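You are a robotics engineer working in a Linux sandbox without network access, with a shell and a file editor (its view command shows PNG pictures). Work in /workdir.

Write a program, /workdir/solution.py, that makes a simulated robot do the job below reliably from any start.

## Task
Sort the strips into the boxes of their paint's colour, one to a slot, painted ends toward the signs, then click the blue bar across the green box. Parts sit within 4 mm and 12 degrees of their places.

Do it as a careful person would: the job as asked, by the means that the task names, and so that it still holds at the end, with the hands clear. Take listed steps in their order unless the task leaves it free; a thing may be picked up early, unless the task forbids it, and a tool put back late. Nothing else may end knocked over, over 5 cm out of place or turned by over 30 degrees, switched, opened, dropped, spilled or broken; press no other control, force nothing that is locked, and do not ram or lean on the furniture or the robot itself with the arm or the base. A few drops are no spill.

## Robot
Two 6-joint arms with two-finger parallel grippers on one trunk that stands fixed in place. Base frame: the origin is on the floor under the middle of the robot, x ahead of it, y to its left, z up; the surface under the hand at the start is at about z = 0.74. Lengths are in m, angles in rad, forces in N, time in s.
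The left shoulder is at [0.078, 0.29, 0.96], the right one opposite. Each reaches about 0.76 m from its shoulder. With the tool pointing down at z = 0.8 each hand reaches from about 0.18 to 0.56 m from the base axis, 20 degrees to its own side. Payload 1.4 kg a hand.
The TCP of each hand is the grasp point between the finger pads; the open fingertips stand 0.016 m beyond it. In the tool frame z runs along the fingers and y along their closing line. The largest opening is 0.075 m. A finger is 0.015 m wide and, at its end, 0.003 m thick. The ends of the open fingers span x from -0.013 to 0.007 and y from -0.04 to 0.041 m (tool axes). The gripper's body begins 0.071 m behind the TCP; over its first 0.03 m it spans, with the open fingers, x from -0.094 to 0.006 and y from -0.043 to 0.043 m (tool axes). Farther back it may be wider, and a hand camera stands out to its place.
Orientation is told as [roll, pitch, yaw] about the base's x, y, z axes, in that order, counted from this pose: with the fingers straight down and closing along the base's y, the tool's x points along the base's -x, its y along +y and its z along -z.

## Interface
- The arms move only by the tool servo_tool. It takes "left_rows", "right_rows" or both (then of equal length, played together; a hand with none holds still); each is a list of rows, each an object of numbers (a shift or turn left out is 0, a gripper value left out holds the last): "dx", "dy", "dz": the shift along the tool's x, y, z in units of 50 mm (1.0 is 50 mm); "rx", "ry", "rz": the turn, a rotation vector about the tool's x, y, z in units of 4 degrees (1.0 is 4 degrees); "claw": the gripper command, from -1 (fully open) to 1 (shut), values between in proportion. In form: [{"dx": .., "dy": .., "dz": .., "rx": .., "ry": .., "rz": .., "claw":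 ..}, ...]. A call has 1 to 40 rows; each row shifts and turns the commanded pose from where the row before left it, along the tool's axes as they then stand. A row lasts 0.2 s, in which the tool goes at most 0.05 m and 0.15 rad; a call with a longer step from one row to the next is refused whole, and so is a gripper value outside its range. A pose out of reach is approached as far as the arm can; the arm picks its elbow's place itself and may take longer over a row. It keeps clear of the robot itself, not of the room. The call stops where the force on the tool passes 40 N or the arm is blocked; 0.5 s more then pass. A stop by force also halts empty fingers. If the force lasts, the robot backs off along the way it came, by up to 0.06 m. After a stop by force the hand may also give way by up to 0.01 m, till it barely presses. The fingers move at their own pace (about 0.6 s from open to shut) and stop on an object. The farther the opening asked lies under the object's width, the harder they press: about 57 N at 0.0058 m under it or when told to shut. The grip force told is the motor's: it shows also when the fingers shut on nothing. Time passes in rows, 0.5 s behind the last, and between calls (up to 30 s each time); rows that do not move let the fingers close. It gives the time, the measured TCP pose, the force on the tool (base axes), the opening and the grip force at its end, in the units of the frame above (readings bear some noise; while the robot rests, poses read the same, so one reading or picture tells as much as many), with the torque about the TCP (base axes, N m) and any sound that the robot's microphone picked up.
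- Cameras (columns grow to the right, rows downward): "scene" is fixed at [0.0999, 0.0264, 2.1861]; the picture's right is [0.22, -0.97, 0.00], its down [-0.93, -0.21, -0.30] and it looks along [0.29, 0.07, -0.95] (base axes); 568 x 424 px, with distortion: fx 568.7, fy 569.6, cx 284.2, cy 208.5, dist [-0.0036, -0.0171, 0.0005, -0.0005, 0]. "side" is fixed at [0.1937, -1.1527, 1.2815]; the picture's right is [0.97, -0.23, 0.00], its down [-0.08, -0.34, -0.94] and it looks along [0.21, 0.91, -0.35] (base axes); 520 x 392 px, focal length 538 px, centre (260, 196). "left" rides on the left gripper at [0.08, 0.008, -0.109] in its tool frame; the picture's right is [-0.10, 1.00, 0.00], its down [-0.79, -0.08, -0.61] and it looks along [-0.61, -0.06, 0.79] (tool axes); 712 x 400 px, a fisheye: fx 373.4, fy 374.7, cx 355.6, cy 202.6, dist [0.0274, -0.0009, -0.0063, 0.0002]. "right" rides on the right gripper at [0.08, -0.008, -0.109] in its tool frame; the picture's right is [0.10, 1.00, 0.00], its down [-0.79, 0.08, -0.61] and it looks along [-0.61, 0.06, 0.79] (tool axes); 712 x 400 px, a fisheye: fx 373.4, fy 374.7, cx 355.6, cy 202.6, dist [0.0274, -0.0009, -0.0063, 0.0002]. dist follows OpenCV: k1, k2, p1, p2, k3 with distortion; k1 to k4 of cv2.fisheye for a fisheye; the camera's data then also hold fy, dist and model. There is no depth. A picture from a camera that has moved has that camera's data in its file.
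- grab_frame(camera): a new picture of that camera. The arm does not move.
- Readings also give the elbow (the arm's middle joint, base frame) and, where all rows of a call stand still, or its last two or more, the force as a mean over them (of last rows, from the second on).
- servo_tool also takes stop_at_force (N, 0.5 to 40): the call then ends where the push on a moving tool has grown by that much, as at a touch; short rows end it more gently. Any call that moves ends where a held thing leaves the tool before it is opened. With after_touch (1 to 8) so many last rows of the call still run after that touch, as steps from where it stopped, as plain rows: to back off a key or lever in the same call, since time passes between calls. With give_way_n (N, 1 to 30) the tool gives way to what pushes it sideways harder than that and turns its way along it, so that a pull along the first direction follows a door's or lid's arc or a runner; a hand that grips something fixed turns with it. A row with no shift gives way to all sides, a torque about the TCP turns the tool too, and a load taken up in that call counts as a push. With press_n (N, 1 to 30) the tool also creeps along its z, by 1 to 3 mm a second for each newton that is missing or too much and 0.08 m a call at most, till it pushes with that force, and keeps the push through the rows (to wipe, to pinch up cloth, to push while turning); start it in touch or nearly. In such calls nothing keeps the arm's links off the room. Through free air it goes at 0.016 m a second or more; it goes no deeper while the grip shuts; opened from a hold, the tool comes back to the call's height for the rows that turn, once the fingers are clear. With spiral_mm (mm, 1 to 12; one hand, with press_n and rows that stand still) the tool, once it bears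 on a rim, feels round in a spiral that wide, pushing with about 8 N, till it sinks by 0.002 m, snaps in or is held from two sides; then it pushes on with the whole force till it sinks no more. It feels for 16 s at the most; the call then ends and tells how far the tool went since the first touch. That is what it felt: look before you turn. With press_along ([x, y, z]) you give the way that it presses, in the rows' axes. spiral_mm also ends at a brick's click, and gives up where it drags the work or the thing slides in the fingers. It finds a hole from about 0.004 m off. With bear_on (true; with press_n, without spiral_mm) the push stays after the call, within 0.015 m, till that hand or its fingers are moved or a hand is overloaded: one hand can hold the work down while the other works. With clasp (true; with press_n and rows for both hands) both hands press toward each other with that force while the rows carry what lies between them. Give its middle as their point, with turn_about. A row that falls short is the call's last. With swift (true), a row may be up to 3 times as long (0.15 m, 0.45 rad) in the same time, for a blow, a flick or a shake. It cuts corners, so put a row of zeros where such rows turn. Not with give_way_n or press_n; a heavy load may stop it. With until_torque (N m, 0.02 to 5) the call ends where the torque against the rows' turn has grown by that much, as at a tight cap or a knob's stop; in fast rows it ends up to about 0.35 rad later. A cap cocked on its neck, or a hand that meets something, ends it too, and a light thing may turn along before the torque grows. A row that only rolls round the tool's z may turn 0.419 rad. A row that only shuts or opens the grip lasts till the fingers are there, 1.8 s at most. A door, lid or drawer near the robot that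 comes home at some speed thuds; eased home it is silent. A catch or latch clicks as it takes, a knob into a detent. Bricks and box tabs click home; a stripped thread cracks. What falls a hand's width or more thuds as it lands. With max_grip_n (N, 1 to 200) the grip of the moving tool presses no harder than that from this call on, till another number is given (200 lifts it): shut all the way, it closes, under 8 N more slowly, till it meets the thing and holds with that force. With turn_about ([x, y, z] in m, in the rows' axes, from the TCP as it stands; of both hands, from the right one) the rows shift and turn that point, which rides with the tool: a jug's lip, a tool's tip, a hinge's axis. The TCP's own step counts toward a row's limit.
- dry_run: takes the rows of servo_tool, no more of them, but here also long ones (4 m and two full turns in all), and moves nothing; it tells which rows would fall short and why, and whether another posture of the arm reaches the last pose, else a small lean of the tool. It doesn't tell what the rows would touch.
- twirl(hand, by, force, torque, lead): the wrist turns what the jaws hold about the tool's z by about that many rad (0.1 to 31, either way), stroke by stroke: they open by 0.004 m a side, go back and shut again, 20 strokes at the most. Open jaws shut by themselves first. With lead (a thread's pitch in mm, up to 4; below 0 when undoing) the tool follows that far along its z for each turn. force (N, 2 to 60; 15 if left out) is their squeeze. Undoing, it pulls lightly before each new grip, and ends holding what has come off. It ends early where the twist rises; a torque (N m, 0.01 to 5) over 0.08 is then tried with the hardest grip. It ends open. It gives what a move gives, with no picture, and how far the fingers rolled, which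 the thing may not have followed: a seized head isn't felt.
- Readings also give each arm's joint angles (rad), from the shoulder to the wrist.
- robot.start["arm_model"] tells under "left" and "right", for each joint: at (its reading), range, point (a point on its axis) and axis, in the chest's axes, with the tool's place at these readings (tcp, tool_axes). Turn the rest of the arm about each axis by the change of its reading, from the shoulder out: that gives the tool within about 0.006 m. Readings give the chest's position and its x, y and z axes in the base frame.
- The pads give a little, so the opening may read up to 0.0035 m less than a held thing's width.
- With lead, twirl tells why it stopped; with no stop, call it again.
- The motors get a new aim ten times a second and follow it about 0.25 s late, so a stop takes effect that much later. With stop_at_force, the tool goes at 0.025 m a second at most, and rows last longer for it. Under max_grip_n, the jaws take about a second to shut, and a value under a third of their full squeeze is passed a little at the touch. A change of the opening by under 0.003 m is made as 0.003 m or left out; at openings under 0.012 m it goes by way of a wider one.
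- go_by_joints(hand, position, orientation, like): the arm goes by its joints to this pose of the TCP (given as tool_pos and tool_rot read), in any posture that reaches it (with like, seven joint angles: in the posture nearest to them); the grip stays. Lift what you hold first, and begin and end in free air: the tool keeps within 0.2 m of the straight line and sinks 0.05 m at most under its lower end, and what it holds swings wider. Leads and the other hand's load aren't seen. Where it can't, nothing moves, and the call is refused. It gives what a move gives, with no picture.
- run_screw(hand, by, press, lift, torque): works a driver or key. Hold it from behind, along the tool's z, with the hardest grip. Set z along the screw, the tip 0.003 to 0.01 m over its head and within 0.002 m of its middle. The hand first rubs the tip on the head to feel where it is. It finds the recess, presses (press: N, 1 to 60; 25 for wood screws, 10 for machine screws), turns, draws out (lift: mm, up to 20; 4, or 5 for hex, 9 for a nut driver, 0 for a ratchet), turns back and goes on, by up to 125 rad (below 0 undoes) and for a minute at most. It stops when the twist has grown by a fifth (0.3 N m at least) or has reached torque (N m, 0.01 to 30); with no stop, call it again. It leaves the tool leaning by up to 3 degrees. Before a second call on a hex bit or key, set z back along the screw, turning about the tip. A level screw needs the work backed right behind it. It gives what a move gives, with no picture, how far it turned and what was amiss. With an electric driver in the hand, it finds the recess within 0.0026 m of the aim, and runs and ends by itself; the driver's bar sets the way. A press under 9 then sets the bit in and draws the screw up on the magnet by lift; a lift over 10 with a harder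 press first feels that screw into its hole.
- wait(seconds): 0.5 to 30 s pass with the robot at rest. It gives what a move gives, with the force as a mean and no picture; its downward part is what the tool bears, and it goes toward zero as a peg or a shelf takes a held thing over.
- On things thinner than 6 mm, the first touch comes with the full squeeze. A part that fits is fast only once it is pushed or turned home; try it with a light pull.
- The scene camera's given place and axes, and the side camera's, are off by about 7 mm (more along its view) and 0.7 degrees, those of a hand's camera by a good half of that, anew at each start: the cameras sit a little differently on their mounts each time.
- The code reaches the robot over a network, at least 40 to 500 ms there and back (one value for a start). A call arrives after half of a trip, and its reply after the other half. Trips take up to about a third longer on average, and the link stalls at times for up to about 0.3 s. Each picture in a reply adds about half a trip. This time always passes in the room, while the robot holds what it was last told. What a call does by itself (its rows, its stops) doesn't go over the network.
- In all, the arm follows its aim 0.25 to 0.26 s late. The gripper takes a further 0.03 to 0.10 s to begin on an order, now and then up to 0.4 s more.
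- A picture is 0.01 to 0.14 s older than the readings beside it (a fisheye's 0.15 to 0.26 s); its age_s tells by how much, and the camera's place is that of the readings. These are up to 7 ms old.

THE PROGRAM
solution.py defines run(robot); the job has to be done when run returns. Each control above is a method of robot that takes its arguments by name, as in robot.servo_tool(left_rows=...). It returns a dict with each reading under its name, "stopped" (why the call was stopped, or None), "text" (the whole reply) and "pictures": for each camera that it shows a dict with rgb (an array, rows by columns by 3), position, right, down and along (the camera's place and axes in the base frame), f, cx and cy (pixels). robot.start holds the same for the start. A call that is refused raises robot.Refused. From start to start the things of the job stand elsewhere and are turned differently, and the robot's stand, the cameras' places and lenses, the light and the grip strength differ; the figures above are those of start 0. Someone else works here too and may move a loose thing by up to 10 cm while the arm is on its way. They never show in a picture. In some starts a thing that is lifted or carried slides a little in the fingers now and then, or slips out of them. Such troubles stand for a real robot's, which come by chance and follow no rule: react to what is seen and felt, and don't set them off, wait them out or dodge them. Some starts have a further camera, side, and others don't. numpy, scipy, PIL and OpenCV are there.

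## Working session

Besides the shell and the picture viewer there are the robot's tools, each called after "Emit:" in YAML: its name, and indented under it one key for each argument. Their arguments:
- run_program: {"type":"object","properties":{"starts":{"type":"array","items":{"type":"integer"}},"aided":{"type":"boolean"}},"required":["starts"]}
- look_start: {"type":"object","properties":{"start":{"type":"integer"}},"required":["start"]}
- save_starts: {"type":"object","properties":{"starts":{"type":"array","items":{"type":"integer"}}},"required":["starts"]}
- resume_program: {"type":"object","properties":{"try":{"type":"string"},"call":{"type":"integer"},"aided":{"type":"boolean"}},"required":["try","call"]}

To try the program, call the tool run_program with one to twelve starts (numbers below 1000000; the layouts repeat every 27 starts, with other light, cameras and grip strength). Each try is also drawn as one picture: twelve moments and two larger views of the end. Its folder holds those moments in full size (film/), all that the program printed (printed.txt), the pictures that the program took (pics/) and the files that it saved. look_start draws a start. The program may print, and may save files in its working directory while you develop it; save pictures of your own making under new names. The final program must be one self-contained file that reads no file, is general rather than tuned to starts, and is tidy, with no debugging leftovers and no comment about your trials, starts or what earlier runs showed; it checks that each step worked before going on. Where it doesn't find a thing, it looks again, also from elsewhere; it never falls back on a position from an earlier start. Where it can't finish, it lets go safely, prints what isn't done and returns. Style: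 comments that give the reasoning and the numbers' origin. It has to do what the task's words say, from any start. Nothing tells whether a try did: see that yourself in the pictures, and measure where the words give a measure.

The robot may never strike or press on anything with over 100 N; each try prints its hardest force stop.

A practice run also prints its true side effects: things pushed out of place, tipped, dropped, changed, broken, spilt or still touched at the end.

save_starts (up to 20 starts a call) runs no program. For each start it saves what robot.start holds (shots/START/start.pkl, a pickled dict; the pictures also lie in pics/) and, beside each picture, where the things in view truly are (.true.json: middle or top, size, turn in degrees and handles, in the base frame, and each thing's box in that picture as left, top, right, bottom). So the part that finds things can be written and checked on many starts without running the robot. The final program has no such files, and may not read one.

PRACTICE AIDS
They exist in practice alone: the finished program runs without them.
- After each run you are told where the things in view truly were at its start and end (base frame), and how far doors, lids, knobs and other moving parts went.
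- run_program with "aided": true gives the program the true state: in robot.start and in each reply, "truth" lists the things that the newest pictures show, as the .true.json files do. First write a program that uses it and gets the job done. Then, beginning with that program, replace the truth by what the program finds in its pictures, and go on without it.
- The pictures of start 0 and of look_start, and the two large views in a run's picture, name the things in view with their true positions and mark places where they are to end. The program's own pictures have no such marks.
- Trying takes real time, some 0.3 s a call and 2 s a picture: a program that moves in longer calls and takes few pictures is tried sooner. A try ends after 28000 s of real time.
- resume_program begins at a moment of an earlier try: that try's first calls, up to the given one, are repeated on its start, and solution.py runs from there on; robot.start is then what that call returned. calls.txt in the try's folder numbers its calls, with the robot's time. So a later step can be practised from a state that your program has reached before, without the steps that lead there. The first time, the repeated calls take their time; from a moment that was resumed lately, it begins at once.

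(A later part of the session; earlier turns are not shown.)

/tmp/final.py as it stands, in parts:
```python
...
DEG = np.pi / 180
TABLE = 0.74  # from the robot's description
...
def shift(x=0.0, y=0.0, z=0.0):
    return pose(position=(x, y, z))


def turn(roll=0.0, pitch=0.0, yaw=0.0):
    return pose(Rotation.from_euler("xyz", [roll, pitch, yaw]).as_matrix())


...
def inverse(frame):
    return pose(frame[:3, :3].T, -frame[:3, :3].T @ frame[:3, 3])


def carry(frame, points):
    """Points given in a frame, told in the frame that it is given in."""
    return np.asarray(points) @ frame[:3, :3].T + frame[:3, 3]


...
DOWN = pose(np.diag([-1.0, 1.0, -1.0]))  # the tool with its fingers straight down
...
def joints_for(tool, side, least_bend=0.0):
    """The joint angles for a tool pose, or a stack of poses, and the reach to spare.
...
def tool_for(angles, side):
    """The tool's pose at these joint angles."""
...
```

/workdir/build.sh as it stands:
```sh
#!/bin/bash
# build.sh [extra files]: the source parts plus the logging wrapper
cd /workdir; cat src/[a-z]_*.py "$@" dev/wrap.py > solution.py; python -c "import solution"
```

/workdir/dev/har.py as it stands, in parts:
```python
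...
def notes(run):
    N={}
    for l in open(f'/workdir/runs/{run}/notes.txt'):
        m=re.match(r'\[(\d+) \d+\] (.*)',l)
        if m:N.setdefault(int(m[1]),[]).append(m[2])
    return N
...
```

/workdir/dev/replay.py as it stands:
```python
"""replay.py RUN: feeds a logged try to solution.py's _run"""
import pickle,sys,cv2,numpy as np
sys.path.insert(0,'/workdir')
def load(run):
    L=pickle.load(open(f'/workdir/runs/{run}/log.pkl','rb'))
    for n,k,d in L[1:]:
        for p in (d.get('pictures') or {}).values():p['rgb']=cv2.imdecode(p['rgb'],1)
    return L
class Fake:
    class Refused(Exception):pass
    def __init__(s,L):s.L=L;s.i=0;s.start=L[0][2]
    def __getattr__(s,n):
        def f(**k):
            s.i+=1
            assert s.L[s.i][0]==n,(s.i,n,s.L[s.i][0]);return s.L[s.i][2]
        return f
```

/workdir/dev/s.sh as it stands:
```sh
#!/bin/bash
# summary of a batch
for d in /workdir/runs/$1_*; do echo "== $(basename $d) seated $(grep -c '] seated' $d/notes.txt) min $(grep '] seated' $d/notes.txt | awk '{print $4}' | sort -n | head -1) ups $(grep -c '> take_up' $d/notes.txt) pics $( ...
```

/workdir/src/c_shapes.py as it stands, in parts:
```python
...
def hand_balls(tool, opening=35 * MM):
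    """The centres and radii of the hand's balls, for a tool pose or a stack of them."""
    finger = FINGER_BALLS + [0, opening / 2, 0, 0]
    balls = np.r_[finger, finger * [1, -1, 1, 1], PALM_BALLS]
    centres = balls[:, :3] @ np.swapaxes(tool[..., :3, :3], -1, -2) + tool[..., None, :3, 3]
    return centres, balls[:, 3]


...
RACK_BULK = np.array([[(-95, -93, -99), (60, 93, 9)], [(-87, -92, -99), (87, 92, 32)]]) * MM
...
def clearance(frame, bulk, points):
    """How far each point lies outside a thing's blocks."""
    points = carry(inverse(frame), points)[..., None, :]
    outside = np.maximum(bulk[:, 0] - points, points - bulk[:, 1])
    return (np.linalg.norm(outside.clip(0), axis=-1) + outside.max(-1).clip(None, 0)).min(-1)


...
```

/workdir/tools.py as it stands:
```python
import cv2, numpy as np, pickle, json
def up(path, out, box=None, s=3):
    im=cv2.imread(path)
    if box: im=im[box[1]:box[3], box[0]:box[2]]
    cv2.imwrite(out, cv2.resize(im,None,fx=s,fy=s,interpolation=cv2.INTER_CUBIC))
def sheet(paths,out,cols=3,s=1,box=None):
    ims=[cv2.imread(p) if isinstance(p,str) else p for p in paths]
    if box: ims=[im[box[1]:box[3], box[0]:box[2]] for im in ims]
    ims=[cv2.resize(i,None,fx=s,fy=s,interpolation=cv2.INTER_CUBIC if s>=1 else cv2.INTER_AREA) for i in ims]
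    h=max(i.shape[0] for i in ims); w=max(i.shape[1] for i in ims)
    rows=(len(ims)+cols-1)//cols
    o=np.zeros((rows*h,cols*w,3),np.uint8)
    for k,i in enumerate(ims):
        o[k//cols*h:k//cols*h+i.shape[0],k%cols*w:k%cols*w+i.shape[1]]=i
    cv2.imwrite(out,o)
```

```bash
cd /workdir && cat > dev/t36.py <<'E'
import sys,glob,re;sys.path+=['/workdir','/workdir/dev']
from ov import *
run='041_start300'
line=[l for l in open(f'/workdir/runs/{run}/notes.txt') if 'calibrate' in l][-1]
off=np.array([float(x) for x in re.findall(r'-?\d+\.\d*',line.split('calibrate')[1])]).reshape(2,6)/1000
L=load(run);n=0
rack=shift(0.485,0.30258,TABLE)@turn(yaw=-12*DEG)@shift(0.015)
for nm,k,d in L[1:]:
    if d.get('pictures'):n+=1
    if n==36 and 'left_rows' in k:
        rd=shift(*d['left_tool_pos'])@turn(*d['left_tool_rot'])@DOWN
        t=tool_for(joints_for(rd,1)[0]+off[0],1)
        c,r=hand_balls(t)
        cl=clearance(rack,RACK_BULK,c)-r
        i=cl.argmin()
        print(i-28,(cl[i]*1000).round(),(carry(inverse(rack),c[i])*1000).round(),(carry(inverse(rack),c[-3])*1000).round(), np.round(d['left_elbow'],3))
E
python dev/t36.py; cat runs/041_start300/calls.txt | head -3; ls runs/041_start300
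```

```text
7 31.0 [ -99. -108.   67.] [-113.  -36.  131.] [0.274 0.283 1.139]
7 19.0 [-103. -112.   41.] [-116.  -40.  106.] [0.286 0.279 1.124]
7 18.0 [-103. -113.   40.] [-114.  -41.  105.] [0.288 0.279 1.121]
7 17.0 [-103. -111.   40.] [-115.  -40.  104.] [0.288 0.28  1.122]
7 17.0 [-103. -112.   39.] [-115.  -40.  103.] [0.288 0.279 1.122]
7 17.0 [-103. -111.   38.] [-115.  -40.  102.] [0.288 0.279 1.121]
7 15.0 [-102. -110.   38.] [-115.  -38.  103.] [0.289 0.28  1.12 ]
7 18.0 [-103. -112.   37.] [-114.  -41.  102.] [0.289 0.279 1.12 ]
7 16.0 [-103. -111.   37.] [-114.  -39.  101.] [0.29  0.279 1.119]
7 16.0 [-100. -111.   41.] [-112.  -39.  105.] [0.288 0.28  1.122]
7 3.0 [-89. -93.  44.] [-101.  -20.  108.] [0.295 0.291 1.112]
-16 60.0 [ -92. -107.  101.] [-100.  -20.  170.] [0.265 0.292 1.148]
-14 272.0 [-283.   85.  225.] [-240.  113.  404.] [0.077 0.311 1.224]
1 2.2 s servo_tool
2 6.0 s servo_tool
3 6.5 s grab_frame
calls.txt
film
film.png
fits.pkl
log.pkl
notes.txt
pics
printed.txt
solution.py
```

```bash
cd /workdir && cp -r src old/src_041 && ./build.sh && tail -5 solution.py && awk 'length>100' src/*.py | wc -l
```

```text
    except BaseException:
        note(_tb.format_exc()); print(_tb.format_exc()[-600:])
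    finally:
        open('notes.txt', 'w').write('\n'.join(_TXT) + '\n'); _pk.dump(_LOG, open('log.pkl', 'wb')); _pk.dump(_FITS, open('fits.pkl', 'wb'))
_trace(Table, 'find_board', lambda s, r, a: ([f[0][:3, 3] * 1000 for f in s.fixtures], s.arms[0].farthest * 1000))
0
```

Emit:
run_program:
  starts: [549,550,543,561,540,545,554,555,563,566,547,552]

```text
start 549: the program ran to its end; ended at 1006 s after 632 calls; force stops 0; side effects: none; picture: runs/042_start549/film.png
truly, at the start (base frame, m): yellow-tipped strip middle [0.525, 0.527, 0.766], turned -109.0 degrees; green-tipped strip middle [0.518, 0.506, 0.766], turned -109.0 degrees; green-tipped strip middle [0.511, 0.485, 0.766], turned 71.0 degrees; yellow-tipped strip middle [0.504, 0.465, 0.766], turned -109.0 degrees; green-tipped strip middle [0.497, 0.444, 0.766], turned -109.0 degrees; yellow-tipped strip middle [0.489, 0.423, 0.766], turned 71.0 degrees; yellow-tipped strip middle [0.482, 0.402, 0.766], turned -109.0 degrees; green-tipped strip middle [0.475, 0.381, 0.766], turned -109.0 degrees; green-tipped strip middle [0.485, -0.224, 0.766], turned -67.0 degrees; red-tipped strip middle [0.493, -0.244, 0.766], turned 113.0 degrees; green-tipped strip middle [0.502, -0.264, 0.766], turned -67.0 degrees; green-tipped strip middle [0.511, -0.285, 0.766], turned -67.0 degrees; red-tipped strip middle [0.519, -0.305, 0.766], turned -67.0 degrees; red-tipped strip middle [0.528, -0.325, 0.766], turned -67.0 degrees; green-tipped strip middle [0.537, -0.345, 0.766], turned 113.0 degrees; red-tipped strip middle [0.545, -0.366, 0.766], turned -67.0 degrees
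truly, at the end (base frame, m): yellow-tipped strip middle [0.512, 0.286, 0.766], turned -90.0 degrees; green-tipped strip middle [0.51, 0.167, 0.766], turned -90.0 degrees; green-tipped strip middle [0.51, 0.101, 0.766], turned -90.0 degrees; yellow-tipped strip middle [0.51, 0.264, 0.766], turned -90.0 degrees; green-tipped strip middle [0.511, 0.144, 0.766], turned -90.0 degrees; yellow-tipped strip middle [0.511, 0.22, 0.766], turned -90.0 degrees; yellow-tipped strip middle [0.511, 0.242, 0.766], turned -90.0 degrees; green-tipped strip middle [0.51, 0.123, 0.766], turned -90.0 degrees; green-tipped strip middle [0.511, 0.013, 0.766], turned -90.0 degrees; red-tipped strip middle [0.511, -0.04, 0.766], turned -90.0 degrees; green-tipped strip middle [0.509, 0.035, 0.766], turned -90.0 degrees; green-tipped strip middle [0.511, 0.057, 0.766], turned -90.0 degrees; red-tipped strip middle [0.51, -0.106, 0.766], turned -90.0 degrees; red-tipped strip middle [0.511, -0.084, 0.766], turned -90.0 degrees; green-tipped strip middle [0.511, 0.079, 0.766], turned -90.0 degrees; red-tipped strip middle [0.51, -0.062, 0.766], turned -90.0 degrees
Done: 16 strips are in their slots and the bar has clicked in.

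start 550: the program ran to its end; ended at 1000 s after 680 calls; force stops 0; side effects: none; picture: runs/042_start550/film.png
truly, at the start (base frame, m): yellow-tipped strip middle [0.528, 0.414, 0.766], turned -79.0 degrees; green-tipped strip middle [0.532, 0.392, 0.766], turned -79.0 degrees; green-tipped strip middle [0.537, 0.371, 0.766], turned 101.0 degrees; yellow-tipped strip middle [0.541, 0.349, 0.766], turned -79.0 degrees; green-tipped strip middle [0.545, 0.327, 0.766], turned -79.0 degrees; yellow-tipped strip middle [0.549, 0.306, 0.766], turned 101.0 degrees; yellow-tipped strip middle [0.553, 0.284, 0.766], turned -79.0 degrees; green-tipped strip middle [0.557, 0.263, 0.766], turned -79.0 degrees; green-tipped strip middle [0.45, -0.247, 0.766], turned -104.0 degrees; red-tipped strip middle [0.445, -0.269, 0.766], turned 76.0 degrees; green-tipped strip middle [0.439, -0.29, 0.766], turned -104.0 degrees; green-tipped strip middle [0.434, -0.311, 0.766], turned -104.0 degrees; red-tipped strip middle [0.429, -0.333, 0.766], turned -104.0 degrees; red-tipped strip middle [0.424, -0.354, 0.766], turned -104.0 degrees; green-tipped strip middle [0.419, -0.375, 0.766], turned 76.0 degrees; red-tipped strip middle [0.414, -0.397, 0.766], turned -104.0 degrees
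truly, at the end (base frame, m): yellow-tipped strip middle [0.562, 0.186, 0.766], turned -90.0 degrees; green-tipped strip middle [0.561, 0.067, 0.766], turned -90.0 degrees; green-tipped strip middle [0.559, 0.001, 0.766], turned -90.0 degrees; yellow-tipped strip middle [0.561, 0.163, 0.766], turned -90.0 degrees; green-tipped strip middle [0.559, 0.045, 0.766], turned -90.0 degrees; yellow-tipped strip middle [0.56, 0.12, 0.766], turned -90.0 degrees; yellow-tipped strip middle [0.561, 0.141, 0.766], turned -90.0 degrees; green-tipped strip middle [0.56, 0.023, 0.766], turned -90.0 degrees; green-tipped strip middle [0.561, -0.087, 0.766], turned -90.0 degrees; red-tipped strip middle [0.561, -0.14, 0.766], turned -90.0 degrees; green-tipped strip middle [0.561, -0.065, 0.766], turned -90.0 degrees; green-tipped strip middle [0.56, -0.043, 0.766], turned -90.0 degrees; red-tipped strip middle [0.559, -0.206, 0.766], turned -90.0 degrees; red-tipped strip middle [0.561, -0.184, 0.766], turned -90.0 degrees; green-tipped strip middle [0.56, -0.021, 0.766], turned -90.0 degrees; red-tipped strip middle [0.561, -0.162, 0.766], turned -90.0 degrees
Done: 16 strips are in their slots and the bar has clicked in.

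start 543: the program ran to its end; ended at 826 s after 644 calls; force stops 0; side effects: none; picture: runs/042_start543/film.png
truly, at the start (base frame, m): yellow-tipped strip middle [0.533, 0.373, 0.766], turned -103.0 degrees; green-tipped strip middle [0.528, 0.351, 0.766], turned -103.0 degrees; green-tipped strip middle [0.523, 0.33, 0.766], turned 77.0 degrees; yellow-tipped strip middle [0.518, 0.308, 0.766], turned -103.0 degrees; green-tipped strip middle [0.513, 0.287, 0.766], turned -103.0 degrees; yellow-tipped strip middle [0.508, 0.265, 0.766], turned 77.0 degrees; yellow-tipped strip middle [0.503, 0.244, 0.766], turned -103.0 degrees; green-tipped strip middle [0.498, 0.223, 0.766], turned -103.0 degrees; green-tipped strip middle [0.491, -0.346, 0.766], turned -101.0 degrees; red-tipped strip middle [0.487, -0.368, 0.766], turned 79.0 degrees; green-tipped strip middle [0.483, -0.389, 0.766], turned -101.0 degrees; green-tipped strip middle [0.479, -0.411, 0.766], turned -101.0 degrees; red-tipped strip middle [0.474, -0.432, 0.766], turned -101.0 degrees; red-tipped strip middle [0.47, -0.454, 0.766], turned -101.0 degrees; green-tipped strip middle [0.466, -0.476, 0.766], turned 79.0 degrees; red-tipped strip middle [0.462, -0.497, 0.766], turned -101.0 degrees
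truly, at the end (base frame, m): yellow-tipped strip middle [0.511, 0.136, 0.766], turned -90.0 degrees; green-tipped strip middle [0.509, 0.017, 0.766], turned -90.0 degrees; green-tipped strip middle [0.509, -0.05, 0.766], turned -90.0 degrees; yellow-tipped strip middle [0.509, 0.114, 0.766], turned -90.0 degrees; green-tipped strip middle [0.511, -0.005, 0.766], turned -90.0 degrees; yellow-tipped strip middle [0.51, 0.07, 0.766], turned -90.0 degrees; yellow-tipped strip middle [0.509, 0.092, 0.766], turned -90.0 degrees; green-tipped strip middle [0.509, -0.027, 0.766], turned -90.0 degrees; green-tipped strip middle [0.511, -0.137, 0.766], turned -90.0 degrees; red-tipped strip middle [0.511, -0.19, 0.766], turned -90.0 degrees; green-tipped strip middle [0.511, -0.115, 0.766], turned -90.0 degrees; green-tipped strip middle [0.51, -0.093, 0.766], turned -90.0 degrees; red-tipped strip middle [0.509, -0.256, 0.766], turned -90.0 degrees; red-tipped strip middle [0.511, -0.234, 0.766], turned -90.0 degrees; green-tipped strip middle [0.511, -0.071, 0.766], turned -90.0 degrees; red-tipped strip middle [0.511, -0.212, 0.766], turned -90.0 degrees
Done: 16 strips are in their slots and the bar has clicked in.

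start 561: the program ran to its end; ended at 1182 s after 718 calls; force stops 0; side effects: none; picture: runs/042_start561/film.png
truly, at the start (base frame, m): yellow-tipped strip middle [0.455, 0.54, 0.766], turned -58.0 degrees; green-tipped strip middle [0.466, 0.521, 0.766], turned -58.0 degrees; green-tipped strip middle [0.478, 0.503, 0.766], turned 122.0 degrees; yellow-tipped strip middle [0.489, 0.484, 0.766], turned -58.0 degrees; green-tipped strip middle [0.501, 0.465, 0.766], turned -58.0 degrees; yellow-tipped strip middle [0.512, 0.447, 0.766], turned 122.0 degrees; yellow-tipped strip middle [0.524, 0.428, 0.766], turned -58.0 degrees; green-tipped strip middle [0.535, 0.409, 0.766], turned -58.0 degrees; green-tipped strip middle [0.455, -0.202, 0.766], turned -53.0 degrees; red-tipped strip middle [0.468, -0.22, 0.766], turned 127.0 degrees; green-tipped strip middle [0.481, -0.237, 0.766], turned -53.0 degrees; green-tipped strip middle [0.495, -0.255, 0.766], turned -53.0 degrees; red-tipped strip middle [0.508, -0.273, 0.766], turned -53.0 degrees; red-tipped strip middle [0.521, -0.29, 0.766], turned -53.0 degrees; green-tipped strip middle [0.534, -0.308, 0.766], turned 127.0 degrees; red-tipped strip middle [0.547, -0.325, 0.766], turned -53.0 degrees
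truly, at the end (base frame, m): yellow-tipped strip middle [0.51, 0.286, 0.766], turned -90.0 degrees; green-tipped strip middle [0.509, 0.167, 0.766], turned -90.0 degrees; green-tipped strip middle [0.51, 0.101, 0.766], turned -90.0 degrees; yellow-tipped strip middle [0.509, 0.264, 0.766], turned -90.0 degrees; green-tipped strip middle [0.509, 0.145, 0.766], turned -90.0 degrees; yellow-tipped strip middle [0.51, 0.219, 0.766], turned -90.0 degrees; yellow-tipped strip middle [0.509, 0.242, 0.766], turned -90.0 degrees; green-tipped strip middle [0.509, 0.123, 0.766], turned -90.0 degrees; green-tipped strip middle [0.51, 0.013, 0.766], turned -90.0 degrees; red-tipped strip middle [0.51, -0.04, 0.766], turned -90.0 degrees; green-tipped strip middle [0.509, 0.035, 0.766], turned -90.0 degrees; green-tipped strip middle [0.511, 0.057, 0.766], turned -90.0 degrees; red-tipped strip middle [0.511, -0.106, 0.766], turned -90.0 degrees; red-tipped strip middle [0.511, -0.084, 0.766], turned -90.0 degrees; green-tipped strip middle [0.509, 0.079, 0.766], turned -90.0 degrees; red-tipped strip middle [0.51, -0.062, 0.766], turned -90.0 degrees
Done: 16 strips are in their slots and the bar has clicked in.

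start 540: the program ran to its end; ended at 1013 s after 625 calls; force stops 0; side effects: none; picture: runs/042_start540/film.png
truly, at the start (base frame, m): yellow-tipped strip middle [0.5, 0.486, 0.766], turned -108.0 degrees; green-tipped strip middle [0.493, 0.465, 0.766], turned -108.0 degrees; green-tipped strip middle [0.487, 0.444, 0.766], turned 72.0 degrees; yellow-tipped strip middle [0.48, 0.423, 0.766], turned -108.0 degrees; green-tipped strip middle [0.473, 0.402, 0.766], turned -108.0 degrees; yellow-tipped strip middle [0.466, 0.381, 0.766], turned 72.0 degrees; yellow-tipped strip middle [0.46, 0.36, 0.766], turned -108.0 degrees; green-tipped strip middle [0.453, 0.339, 0.766], turned -108.0 degrees; green-tipped strip middle [0.389, -0.206, 0.766], turned -96.0 degrees; red-tipped strip middle [0.386, -0.228, 0.766], turned 84.0 degrees; green-tipped strip middle [0.384, -0.25, 0.766], turned -96.0 degrees; green-tipped strip middle [0.382, -0.271, 0.766], turned -96.0 degrees; red-tipped strip middle [0.38, -0.293, 0.766], turned -96.0 degrees; red-tipped strip middle [0.378, -0.315, 0.766], turned -96.0 degrees; green-tipped strip middle [0.376, -0.337, 0.766], turned 84.0 degrees; red-tipped strip middle [0.373, -0.359, 0.766], turned -96.0 degrees
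truly, at the end (base frame, m): yellow-tipped strip middle [0.509, 0.236, 0.766], turned -90.0 degrees; green-tipped strip middle [0.511, 0.117, 0.766], turned -90.0 degrees; green-tipped strip middle [0.51, 0.051, 0.766], turned -90.0 degrees; yellow-tipped strip middle [0.511, 0.214, 0.766], turned -90.0 degrees; green-tipped strip middle [0.511, 0.095, 0.766], turned -90.0 degrees; yellow-tipped strip middle [0.511, 0.17, 0.766], turned -90.0 degrees; yellow-tipped strip middle [0.511, 0.192, 0.766], turned -90.0 degrees; green-tipped strip middle [0.51, 0.073, 0.766], turned -90.0 degrees; green-tipped strip middle [0.509, -0.037, 0.766], turned -90.0 degrees; red-tipped strip middle [0.509, -0.09, 0.766], turned -90.0 degrees; green-tipped strip middle [0.51, -0.015, 0.766], turned -90.0 degrees; green-tipped strip middle [0.51, 0.007, 0.766], turned -90.0 degrees; red-tipped strip middle [0.51, -0.156, 0.766], turned -90.0 degrees; red-tipped strip middle [0.51, -0.134, 0.766], turned -90.0 degrees; green-tipped strip middle [0.509, 0.028, 0.766], turned -90.0 degrees; red-tipped strip middle [0.511, -0.112, 0.766], turned -90.0 degrees
Done: 16 strips are in their slots and the bar has clicked in.

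start 545: the program ran to its end; ended at 935 s after 634 calls; force stops 0; side effects: none; picture: runs/042_start545/film.png
truly, at the start (base frame, m): yellow-tipped strip middle [0.423, 0.553, 0.766], turned -82.0 degrees; green-tipped strip middle [0.426, 0.531, 0.766], turned -82.0 degrees; green-tipped strip middle [0.429, 0.51, 0.766], turned 98.0 degrees; yellow-tipped strip middle [0.432, 0.488, 0.766], turned -82.0 degrees; green-tipped strip middle [0.435, 0.466, 0.766], turned -82.0 degrees; yellow-tipped strip middle [0.438, 0.444, 0.766], turned 98.0 degrees; yellow-tipped strip middle [0.441, 0.422, 0.766], turned -82.0 degrees; green-tipped strip middle [0.444, 0.401, 0.766], turned -82.0 degrees; green-tipped strip middle [0.479, -0.212, 0.766], turned -72.0 degrees; red-tipped strip middle [0.486, -0.233, 0.766], turned 108.0 degrees; green-tipped strip middle [0.493, -0.254, 0.766], turned -72.0 degrees; green-tipped strip middle [0.5, -0.275, 0.766], turned -72.0 degrees; red-tipped strip middle [0.506, -0.296, 0.766], turned -72.0 degrees; red-tipped strip middle [0.513, -0.317, 0.766], turned -72.0 degrees; green-tipped strip middle [0.52, -0.338, 0.766], turned 108.0 degrees; red-tipped strip middle [0.527, -0.359, 0.766], turned -72.0 degrees
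truly, at the end (base frame, m): yellow-tipped strip middle [0.511, 0.286, 0.766], turned -90.0 degrees; green-tipped strip middle [0.509, 0.167, 0.766], turned -90.0 degrees; green-tipped strip middle [0.511, 0.101, 0.766], turned -90.0 degrees; yellow-tipped strip middle [0.512, 0.264, 0.766], turned -90.0 degrees; green-tipped strip middle [0.51, 0.144, 0.766], turned -90.0 degrees; yellow-tipped strip middle [0.511, 0.22, 0.766], turned -90.0 degrees; yellow-tipped strip middle [0.512, 0.242, 0.766], turned -90.0 degrees; green-tipped strip middle [0.51, 0.123, 0.766], turned -90.0 degrees; green-tipped strip middle [0.509, 0.013, 0.766], turned -90.0 degrees; red-tipped strip middle [0.51, -0.04, 0.766], turned -90.0 degrees; green-tipped strip middle [0.509, 0.035, 0.766], turned -90.0 degrees; green-tipped strip middle [0.51, 0.057, 0.766], turned -90.0 degrees; red-tipped strip middle [0.511, -0.106, 0.766], turned -90.0 degrees; red-tipped strip middle [0.511, -0.084, 0.766], turned -90.0 degrees; green-tipped strip middle [0.51, 0.079, 0.766], turned -90.0 degrees; red-tipped strip middle [0.51, -0.062, 0.766], turned -90.0 degrees
Done: 16 strips are in their slots and the bar has clicked in.

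start 554: the program ran to its end; ended at 1011 s after 751 calls; force stops 0; side effects: none; picture: runs/042_start554/film.png
truly, at the start (base frame, m): yellow-tipped strip middle [0.424, 0.45, 0.766], turned -57.0 degrees; green-tipped strip middle [0.436, 0.431, 0.766], turned -57.0 degrees; green-tipped strip middle [0.448, 0.413, 0.766], turned 123.0 degrees; yellow-tipped strip middle [0.46, 0.394, 0.766], turned -57.0 degrees; green-tipped strip middle [0.472, 0.376, 0.766], turned -57.0 degrees; yellow-tipped strip middle [0.483, 0.358, 0.766], turned 123.0 degrees; yellow-tipped strip middle [0.495, 0.339, 0.766], turned -57.0 degrees; green-tipped strip middle [0.507, 0.321, 0.766], turned -57.0 degrees; green-tipped strip middle [0.569, -0.243, 0.766], turned -80.0 degrees; red-tipped strip middle [0.573, -0.264, 0.766], turned 100.0 degrees; green-tipped strip middle [0.577, -0.286, 0.766], turned -80.0 degrees; green-tipped strip middle [0.581, -0.308, 0.766], turned -80.0 degrees; red-tipped strip middle [0.585, -0.329, 0.766], turned -80.0 degrees; red-tipped strip middle [0.589, -0.351, 0.766], turned -80.0 degrees; green-tipped strip middle [0.592, -0.373, 0.766], turned 100.0 degrees; red-tipped strip middle [0.596, -0.394, 0.766], turned -80.0 degrees
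truly, at the end (base frame, m): yellow-tipped strip middle [0.56, 0.236, 0.766], turned -90.0 degrees; green-tipped strip middle [0.56, 0.117, 0.766], turned -90.0 degrees; green-tipped strip middle [0.56, 0.051, 0.766], turned -90.0 degrees; yellow-tipped strip middle [0.56, 0.214, 0.766], turned -90.0 degrees; green-tipped strip middle [0.559, 0.095, 0.766], turned -90.0 degrees; yellow-tipped strip middle [0.559, 0.17, 0.766], turned -90.0 degrees; yellow-tipped strip middle [0.561, 0.192, 0.766], turned -90.0 degrees; green-tipped strip middle [0.559, 0.073, 0.766], turned -90.0 degrees; green-tipped strip middle [0.559, -0.037, 0.766], turned -90.0 degrees; red-tipped strip middle [0.56, -0.09, 0.766], turned -90.0 degrees; green-tipped strip middle [0.561, -0.015, 0.766], turned -90.0 degrees; green-tipped strip middle [0.561, 0.007, 0.766], turned -90.0 degrees; red-tipped strip middle [0.561, -0.156, 0.766], turned -90.0 degrees; red-tipped strip middle [0.56, -0.134, 0.766], turned -90.0 degrees; green-tipped strip middle [0.559, 0.029, 0.766], turned -90.0 degrees; red-tipped strip middle [0.561, -0.112, 0.766], turned -90.0 degrees
Done: 16 strips are in their slots and the bar has clicked in.

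start 555: the program ran to its end; ended at 938 s after 626 calls; force stops 0; side effects: none; picture: runs/042_start555/film.png
truly, at the start (base frame, m): yellow-tipped strip middle [0.458, 0.401, 0.766], turned -73.0 degrees; green-tipped strip middle [0.464, 0.38, 0.766], turned -73.0 degrees; green-tipped strip middle [0.471, 0.359, 0.766], turned 107.0 degrees; yellow-tipped strip middle [0.477, 0.338, 0.766], turned -73.0 degrees; green-tipped strip middle [0.484, 0.317, 0.766], turned -73.0 degrees; yellow-tipped strip middle [0.491, 0.296, 0.766], turned 107.0 degrees; yellow-tipped strip middle [0.497, 0.275, 0.766], turned -73.0 degrees; green-tipped strip middle [0.504, 0.254, 0.766], turned -73.0 degrees; green-tipped strip middle [0.596, -0.348, 0.766], turned -113.0 degrees; red-tipped strip middle [0.588, -0.369, 0.766], turned 67.0 degrees; green-tipped strip middle [0.579, -0.389, 0.766], turned -113.0 degrees; green-tipped strip middle [0.571, -0.409, 0.766], turned -113.0 degrees; red-tipped strip middle [0.562, -0.43, 0.766], turned -113.0 degrees; red-tipped strip middle [0.554, -0.45, 0.766], turned -113.0 degrees; green-tipped strip middle [0.545, -0.47, 0.766], turned 67.0 degrees; red-tipped strip middle [0.537, -0.49, 0.766], turned -113.0 degrees
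truly, at the end (base frame, m): yellow-tipped strip middle [0.511, 0.136, 0.766], turned -90.0 degrees; green-tipped strip middle [0.51, 0.017, 0.766], turned -90.0 degrees; green-tipped strip middle [0.511, -0.049, 0.766], turned -90.0 degrees; yellow-tipped strip middle [0.511, 0.114, 0.766], turned -90.0 degrees; green-tipped strip middle [0.51, -0.005, 0.766], turned -90.0 degrees; yellow-tipped strip middle [0.51, 0.069, 0.766], turned -90.0 degrees; yellow-tipped strip middle [0.511, 0.092, 0.766], turned -90.0 degrees; green-tipped strip middle [0.51, -0.027, 0.766], turned -90.0 degrees; green-tipped strip middle [0.511, -0.137, 0.766], turned -90.0 degrees; red-tipped strip middle [0.511, -0.19, 0.766], turned -90.0 degrees; green-tipped strip middle [0.51, -0.115, 0.766], turned -90.0 degrees; green-tipped strip middle [0.51, -0.093, 0.766], turned -90.0 degrees; red-tipped strip middle [0.51, -0.256, 0.766], turned -90.0 degrees; red-tipped strip middle [0.509, -0.234, 0.766], turned -90.0 degrees; green-tipped strip middle [0.511, -0.071, 0.766], turned -90.0 degrees; red-tipped strip middle [0.509, -0.212, 0.766], turned -90.0 degrees
Done: 16 strips are in their slots and the bar has clicked in.

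start 563: the program ran to its end; ended at 1084 s after 831 calls; force stops 0; side effects: none; picture: runs/042_start563/film.png
truly, at the start (base frame, m): yellow-tipped strip middle [0.545, 0.395, 0.766], turned -70.0 degrees; green-tipped strip middle [0.552, 0.374, 0.766], turned -70.0 degrees; green-tipped strip middle [0.56, 0.353, 0.766], turned 110.0 degrees; yellow-tipped strip middle [0.567, 0.333, 0.766], turned -70.0 degrees; green-tipped strip middle [0.575, 0.312, 0.766], turned -70.0 degrees; yellow-tipped strip middle [0.582, 0.291, 0.766], turned 110.0 degrees; yellow-tipped strip middle [0.59, 0.271, 0.766], turned -70.0 degrees; green-tipped strip middle [0.597, 0.25, 0.766], turned -70.0 degrees; green-tipped strip middle [0.595, -0.341, 0.766], turned -113.0 degrees; red-tipped strip middle [0.586, -0.361, 0.766], turned 67.0 degrees; green-tipped strip middle [0.577, -0.382, 0.766], turned -113.0 degrees; green-tipped strip middle [0.569, -0.402, 0.766], turned -113.0 degrees; red-tipped strip middle [0.56, -0.422, 0.766], turned -113.0 degrees; red-tipped strip middle [0.551, -0.442, 0.766], turned -113.0 degrees; green-tipped strip middle [0.542, -0.462, 0.766], turned 67.0 degrees; red-tipped strip middle [0.534, -0.483, 0.766], turned -113.0 degrees
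truly, at the end (base frame, m): yellow-tipped strip middle [0.609, 0.136, 0.766], turned -90.0 degrees; green-tipped strip middle [0.61, 0.016, 0.766], turned -90.0 degrees; green-tipped strip middle [0.609, -0.049, 0.766], turned -90.0 degrees; yellow-tipped strip middle [0.61, 0.114, 0.766], turned -90.0 degrees; green-tipped strip middle [0.611, -0.005, 0.766], turned -90.0 degrees; yellow-tipped strip middle [0.61, 0.07, 0.766], turned -90.0 degrees; yellow-tipped strip middle [0.61, 0.092, 0.766], turned -90.0 degrees; green-tipped strip middle [0.61, -0.027, 0.766], turned -90.0 degrees; green-tipped strip middle [0.609, -0.137, 0.766], turned -90.0 degrees; red-tipped strip middle [0.609, -0.19, 0.766], turned -90.0 degrees; green-tipped strip middle [0.609, -0.116, 0.766], turned -90.0 degrees; green-tipped strip middle [0.609, -0.093, 0.766], turned -90.0 degrees; red-tipped strip middle [0.611, -0.256, 0.766], turned -90.0 degrees; red-tipped strip middle [0.611, -0.234, 0.766], turned -90.0 degrees; green-tipped strip middle [0.61, -0.071, 0.766], turned -90.0 degrees; red-tipped strip middle [0.61, -0.212, 0.766], turned -90.0 degrees
Done: 16 strips are in their slots and the bar has clicked in.

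start 566: the program ran to its end; ended at 941 s after 605 calls; force stops 0; side effects: none; picture: runs/042_start566/film.png
truly, at the start (base frame, m): yellow-tipped strip middle [0.454, 0.52, 0.766], turned -84.0 degrees; green-tipped strip middle [0.456, 0.498, 0.766], turned -84.0 degrees; green-tipped strip middle [0.458, 0.476, 0.766], turned 96.0 degrees; yellow-tipped strip middle [0.46, 0.454, 0.766], turned -84.0 degrees; green-tipped strip middle [0.463, 0.433, 0.766], turned -84.0 degrees; yellow-tipped strip middle [0.465, 0.411, 0.766], turned 96.0 degrees; yellow-tipped strip middle [0.467, 0.389, 0.766], turned -84.0 degrees; green-tipped strip middle [0.469, 0.367, 0.766], turned -84.0 degrees; green-tipped strip middle [0.477, -0.19, 0.766], turned -92.0 degrees; red-tipped strip middle [0.476, -0.212, 0.766], turned 88.0 degrees; green-tipped strip middle [0.475, -0.234, 0.766], turned -92.0 degrees; green-tipped strip middle [0.474, -0.256, 0.766], turned -92.0 degrees; red-tipped strip middle [0.474, -0.278, 0.766], turned -92.0 degrees; red-tipped strip middle [0.473, -0.3, 0.766], turned -92.0 degrees; green-tipped strip middle [0.472, -0.322, 0.766], turned 88.0 degrees; red-tipped strip middle [0.471, -0.344, 0.766], turned -92.0 degrees
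truly, at the end (base frame, m): yellow-tipped strip middle [0.509, 0.286, 0.766], turned -90.0 degrees; green-tipped strip middle [0.509, 0.167, 0.766], turned -90.0 degrees; green-tipped strip middle [0.511, 0.101, 0.766], turned -90.0 degrees; yellow-tipped strip middle [0.511, 0.264, 0.766], turned -90.0 degrees; green-tipped strip middle [0.51, 0.145, 0.766], turned -90.0 degrees; yellow-tipped strip middle [0.51, 0.22, 0.766], turned -90.0 degrees; yellow-tipped strip middle [0.51, 0.242, 0.766], turned -90.0 degrees; green-tipped strip middle [0.511, 0.123, 0.766], turned -90.0 degrees; green-tipped strip middle [0.509, 0.013, 0.766], turned -90.0 degrees; red-tipped strip middle [0.51, -0.04, 0.766], turned -90.0 degrees; green-tipped strip middle [0.509, 0.035, 0.766], turned -90.0 degrees; green-tipped strip middle [0.51, 0.057, 0.766], turned -90.0 degrees; red-tipped strip middle [0.51, -0.106, 0.766], turned -90.0 degrees; red-tipped strip middle [0.511, -0.084, 0.766], turned -90.0 degrees; green-tipped strip middle [0.509, 0.079, 0.766], turned -90.0 degrees; red-tipped strip middle [0.51, -0.062, 0.766], turned -90.0 degrees
Done: 16 strips are in their slots and the bar has clicked in.

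start 547: the program ran to its end; ended at 1085 s after 642 calls; force stops 0; side effects: none; picture: runs/042_start547/film.png
truly, at the start (base frame, m): yellow-tipped strip middle [0.535, 0.544, 0.766], turned -108.0 degrees; green-tipped strip middle [0.528, 0.523, 0.766], turned -108.0 degrees; green-tipped strip middle [0.521, 0.503, 0.766], turned 72.0 degrees; yellow-tipped strip middle [0.514, 0.482, 0.766], turned -108.0 degrees; green-tipped strip middle [0.508, 0.461, 0.766], turned -108.0 degrees; yellow-tipped strip middle [0.501, 0.44, 0.766], turned 72.0 degrees; yellow-tipped strip middle [0.494, 0.419, 0.766], turned -108.0 degrees; green-tipped strip middle [0.487, 0.398, 0.766], turned -108.0 degrees; green-tipped strip middle [0.493, -0.197, 0.766], turned -119.0 degrees; red-tipped strip middle [0.482, -0.216, 0.766], turned 61.0 degrees; green-tipped strip middle [0.471, -0.235, 0.766], turned -119.0 degrees; green-tipped strip middle [0.461, -0.255, 0.766], turned -119.0 degrees; red-tipped strip middle [0.45, -0.274, 0.766], turned -119.0 degrees; red-tipped strip middle [0.439, -0.293, 0.766], turned -119.0 degrees; green-tipped strip middle [0.428, -0.312, 0.766], turned 61.0 degrees; red-tipped strip middle [0.417, -0.331, 0.766], turned -119.0 degrees
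truly, at the end (base frame, m): yellow-tipped strip middle [0.51, 0.286, 0.766], turned -90.0 degrees; green-tipped strip middle [0.511, 0.167, 0.766], turned -90.0 degrees; green-tipped strip middle [0.511, 0.101, 0.766], turned -90.0 degrees; yellow-tipped strip middle [0.511, 0.264, 0.766], turned -90.0 degrees; green-tipped strip middle [0.51, 0.145, 0.766], turned -90.0 degrees; yellow-tipped strip middle [0.511, 0.22, 0.766], turned -90.0 degrees; yellow-tipped strip middle [0.511, 0.242, 0.766], turned -90.0 degrees; green-tipped strip middle [0.51, 0.123, 0.766], turned -90.0 degrees; green-tipped strip middle [0.509, 0.013, 0.766], turned -90.0 degrees; red-tipped strip middle [0.509, -0.04, 0.766], turned -90.0 degrees; green-tipped strip middle [0.51, 0.035, 0.766], turned -90.0 degrees; green-tipped strip middle [0.51, 0.057, 0.766], turned -90.0 degrees; red-tipped strip middle [0.511, -0.106, 0.766], turned -90.0 degrees; red-tipped strip middle [0.509, -0.084, 0.766], turned -90.0 degrees; green-tipped strip middle [0.509, 0.079, 0.766], turned -90.0 degrees; red-tipped strip middle [0.509, -0.062, 0.766], turned -90.0 degrees
Done: 16 strips are in their slots and the bar has clicked in.

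start 552: the program ran to its end; ended at 1099 s after 739 calls; force stops 0; side effects: none; picture: runs/042_start552/film.png
truly, at the start (base frame, m): yellow-tipped strip middle [0.498, 0.498, 0.766], turned -86.0 degrees; green-tipped strip middle [0.499, 0.476, 0.766], turned -86.0 degrees; green-tipped strip middle [0.501, 0.454, 0.766], turned 94.0 degrees; yellow-tipped strip middle [0.502, 0.432, 0.766], turned -86.0 degrees; green-tipped strip middle [0.503, 0.41, 0.766], turned -86.0 degrees; yellow-tipped strip middle [0.505, 0.388, 0.766], turned 94.0 degrees; yellow-tipped strip middle [0.506, 0.366, 0.766], turned -86.0 degrees; green-tipped strip middle [0.508, 0.344, 0.766], turned -86.0 degrees; green-tipped strip middle [0.412, -0.192, 0.766], turned -73.0 degrees; red-tipped strip middle [0.418, -0.213, 0.766], turned 107.0 degrees; green-tipped strip middle [0.425, -0.234, 0.766], turned -73.0 degrees; green-tipped strip middle [0.432, -0.255, 0.766], turned -73.0 degrees; red-tipped strip middle [0.438, -0.276, 0.766], turned -73.0 degrees; red-tipped strip middle [0.445, -0.297, 0.766], turned -73.0 degrees; green-tipped strip middle [0.451, -0.318, 0.766], turned 107.0 degrees; red-tipped strip middle [0.458, -0.339, 0.766], turned -73.0 degrees
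truly, at the end (base frame, m): yellow-tipped strip middle [0.562, 0.285, 0.766], turned -90.0 degrees; green-tipped strip middle [0.561, 0.166, 0.766], turned -90.0 degrees; green-tipped strip middle [0.559, 0.101, 0.766], turned -90.0 degrees; yellow-tipped strip middle [0.562, 0.263, 0.766], turned -90.0 degrees; green-tipped strip middle [0.56, 0.144, 0.766], turned -90.0 degrees; yellow-tipped strip middle [0.561, 0.22, 0.766], turned -90.0 degrees; yellow-tipped strip middle [0.561, 0.242, 0.766], turned -90.0 degrees; green-tipped strip middle [0.559, 0.123, 0.766], turned -90.0 degrees; green-tipped strip middle [0.559, 0.013, 0.766], turned -90.0 degrees; red-tipped strip middle [0.561, -0.04, 0.766], turned -90.0 degrees; green-tipped strip middle [0.559, 0.034, 0.766], turned -90.0 degrees; green-tipped strip middle [0.559, 0.057, 0.766], turned -90.0 degrees; red-tipped strip middle [0.558, -0.106, 0.766], turned -90.0 degrees; red-tipped strip middle [0.558, -0.084, 0.766], turned -90.0 degrees; green-tipped strip middle [0.559, 0.079, 0.766], turned -90.0 degrees; red-tipped strip middle [0.56, -0.062, 0.766], turned -90.0 degrees
Done: 16 strips are in their slots and the bar has clicked in.
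```

```bash
cd /workdir; cp solution.py old/sol_042.py; dev/s.sh 042; python dev/fin.py 042; cat dev/fin.py
```

```text
== 042_start540 seated 16 min 0.92 ups 4 pics [162 1005] 1 snap
[150 870] TROUBLE see_lying it is not where it was
== 042_start543 seated 16 min 0.98 ups 4 pics [172 818] 1 snap
== 042_start545 seated 16 min 0.94 ups 4 pics [163 927] 1 snap
[145 761] TROUBLE reach_for a thing lies out of reach
[149 791] TROUBLE reach_for a thing lies out of reach
== 042_start547 seated 16 min 0.97 ups 4 pics [173 1076] 1 snap
== 042_start549 seated 16 min 0.92 ups 4 pics [170 999] 1 snap
== 042_start550 seated 16 min 0.96 ups 4 pics [175 992] 1 snap
== 042_start552 seated 16 min 0.95 ups 8 pics [188 1091] 1 snap
[95 490] TROUBLE see_held it has moved in the fingers
[126 681] TROUBLE see_held it has moved in the fingers
[140 764] TROUBLE see_held it has moved in the fingers
[166 934] TROUBLE see_held it has moved in the fingers
== 042_start554 seated 16 min 0.96 ups 7 pics [195 1003] 1 snap
[57 270] TROUBLE see_held it has moved in the fingers
[74 347] TROUBLE see_held it has moved in the fingers
[121 576] TROUBLE see_held it has moved in the fingers
== 042_start555 seated 16 min 0.98 ups 4 pics [162 930] 1 snap
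[149 789] TROUBLE see_held it has moved in the fingers
== 042_start561 seated 16 min 0.96 ups 6 pics [185 1174] 1 snap
[20 102] TROUBLE see_held it has moved in the fingers
[40 218] TROUBLE see_held it has moved in the fingers
[169 996] TROUBLE see_lying it is not where it was
[173 1041] STOP stopped in row 2 (left hand): the held thing left the tool; the commanded pose is now the measured one [
[173 1041] TROUBLE play the left hand has lost what it held
== 042_start563 seated 16 min 0.96 ups 10 pics [204 1076] 1 snap
[57 252] TROUBLE see_held it has moved in the fingers
[74 332] TROUBLE see_held it has moved in the fingers
[82 379] TROUBLE see_held it has moved in the fingers
[98 457] TROUBLE see_held it has moved in the fingers
[161 764] TROUBLE see_held it has moved in the fingers
[171 825] TROUBLE see_held it has moved in the fingers
== 042_start566 seated 16 min 0.95 ups 4 pics [159 933] 1 snap
[146 793] TROUBLE see_lying it is not where it was
"""fin.py RUN: the last scene pictures of a batch, cut to the boxes"""
import sys,glob;sys.path+=['/workdir','/workdir/dev']
import cv2,numpy as np
from tools import sheet
ims=[]
for d in sorted(glob.glob(f'/workdir/runs/{sys.argv[1]}_*')):
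    f=sorted(glob.glob(d+'/pics/*scene.png'),key=lambda s:int(s.split('/')[-1].split('_')[0]))[-1];im=cv2.imread(f)
    h=cv2.cvtColor(im,cv2.COLOR_BGR2HSV);m=((h[...,0]>50)&(h[...,0]<85)&(h[...,1]>70)).astype(np.float32)
    y,x=np.unravel_index(np.argmax(cv2.blur(m,(60,60))),m.shape);im=np.pad(im,((110,110),(130,130),(0,0)))[y:y+220,x:x+260]
    im=cv2.resize((255*(im/255.)**.75).astype(np.uint8),None,fx=1.9,fy=1.9,interpolation=cv2.INTER_CUBIC);cv2.putText(im,d.split('start')[-1],(4,20),0,.7,(255,0,255),2);ims.append(im)
sheet(ims,'/workdir/v/a.png',3 if len(ims)>4 else 2,1)
```

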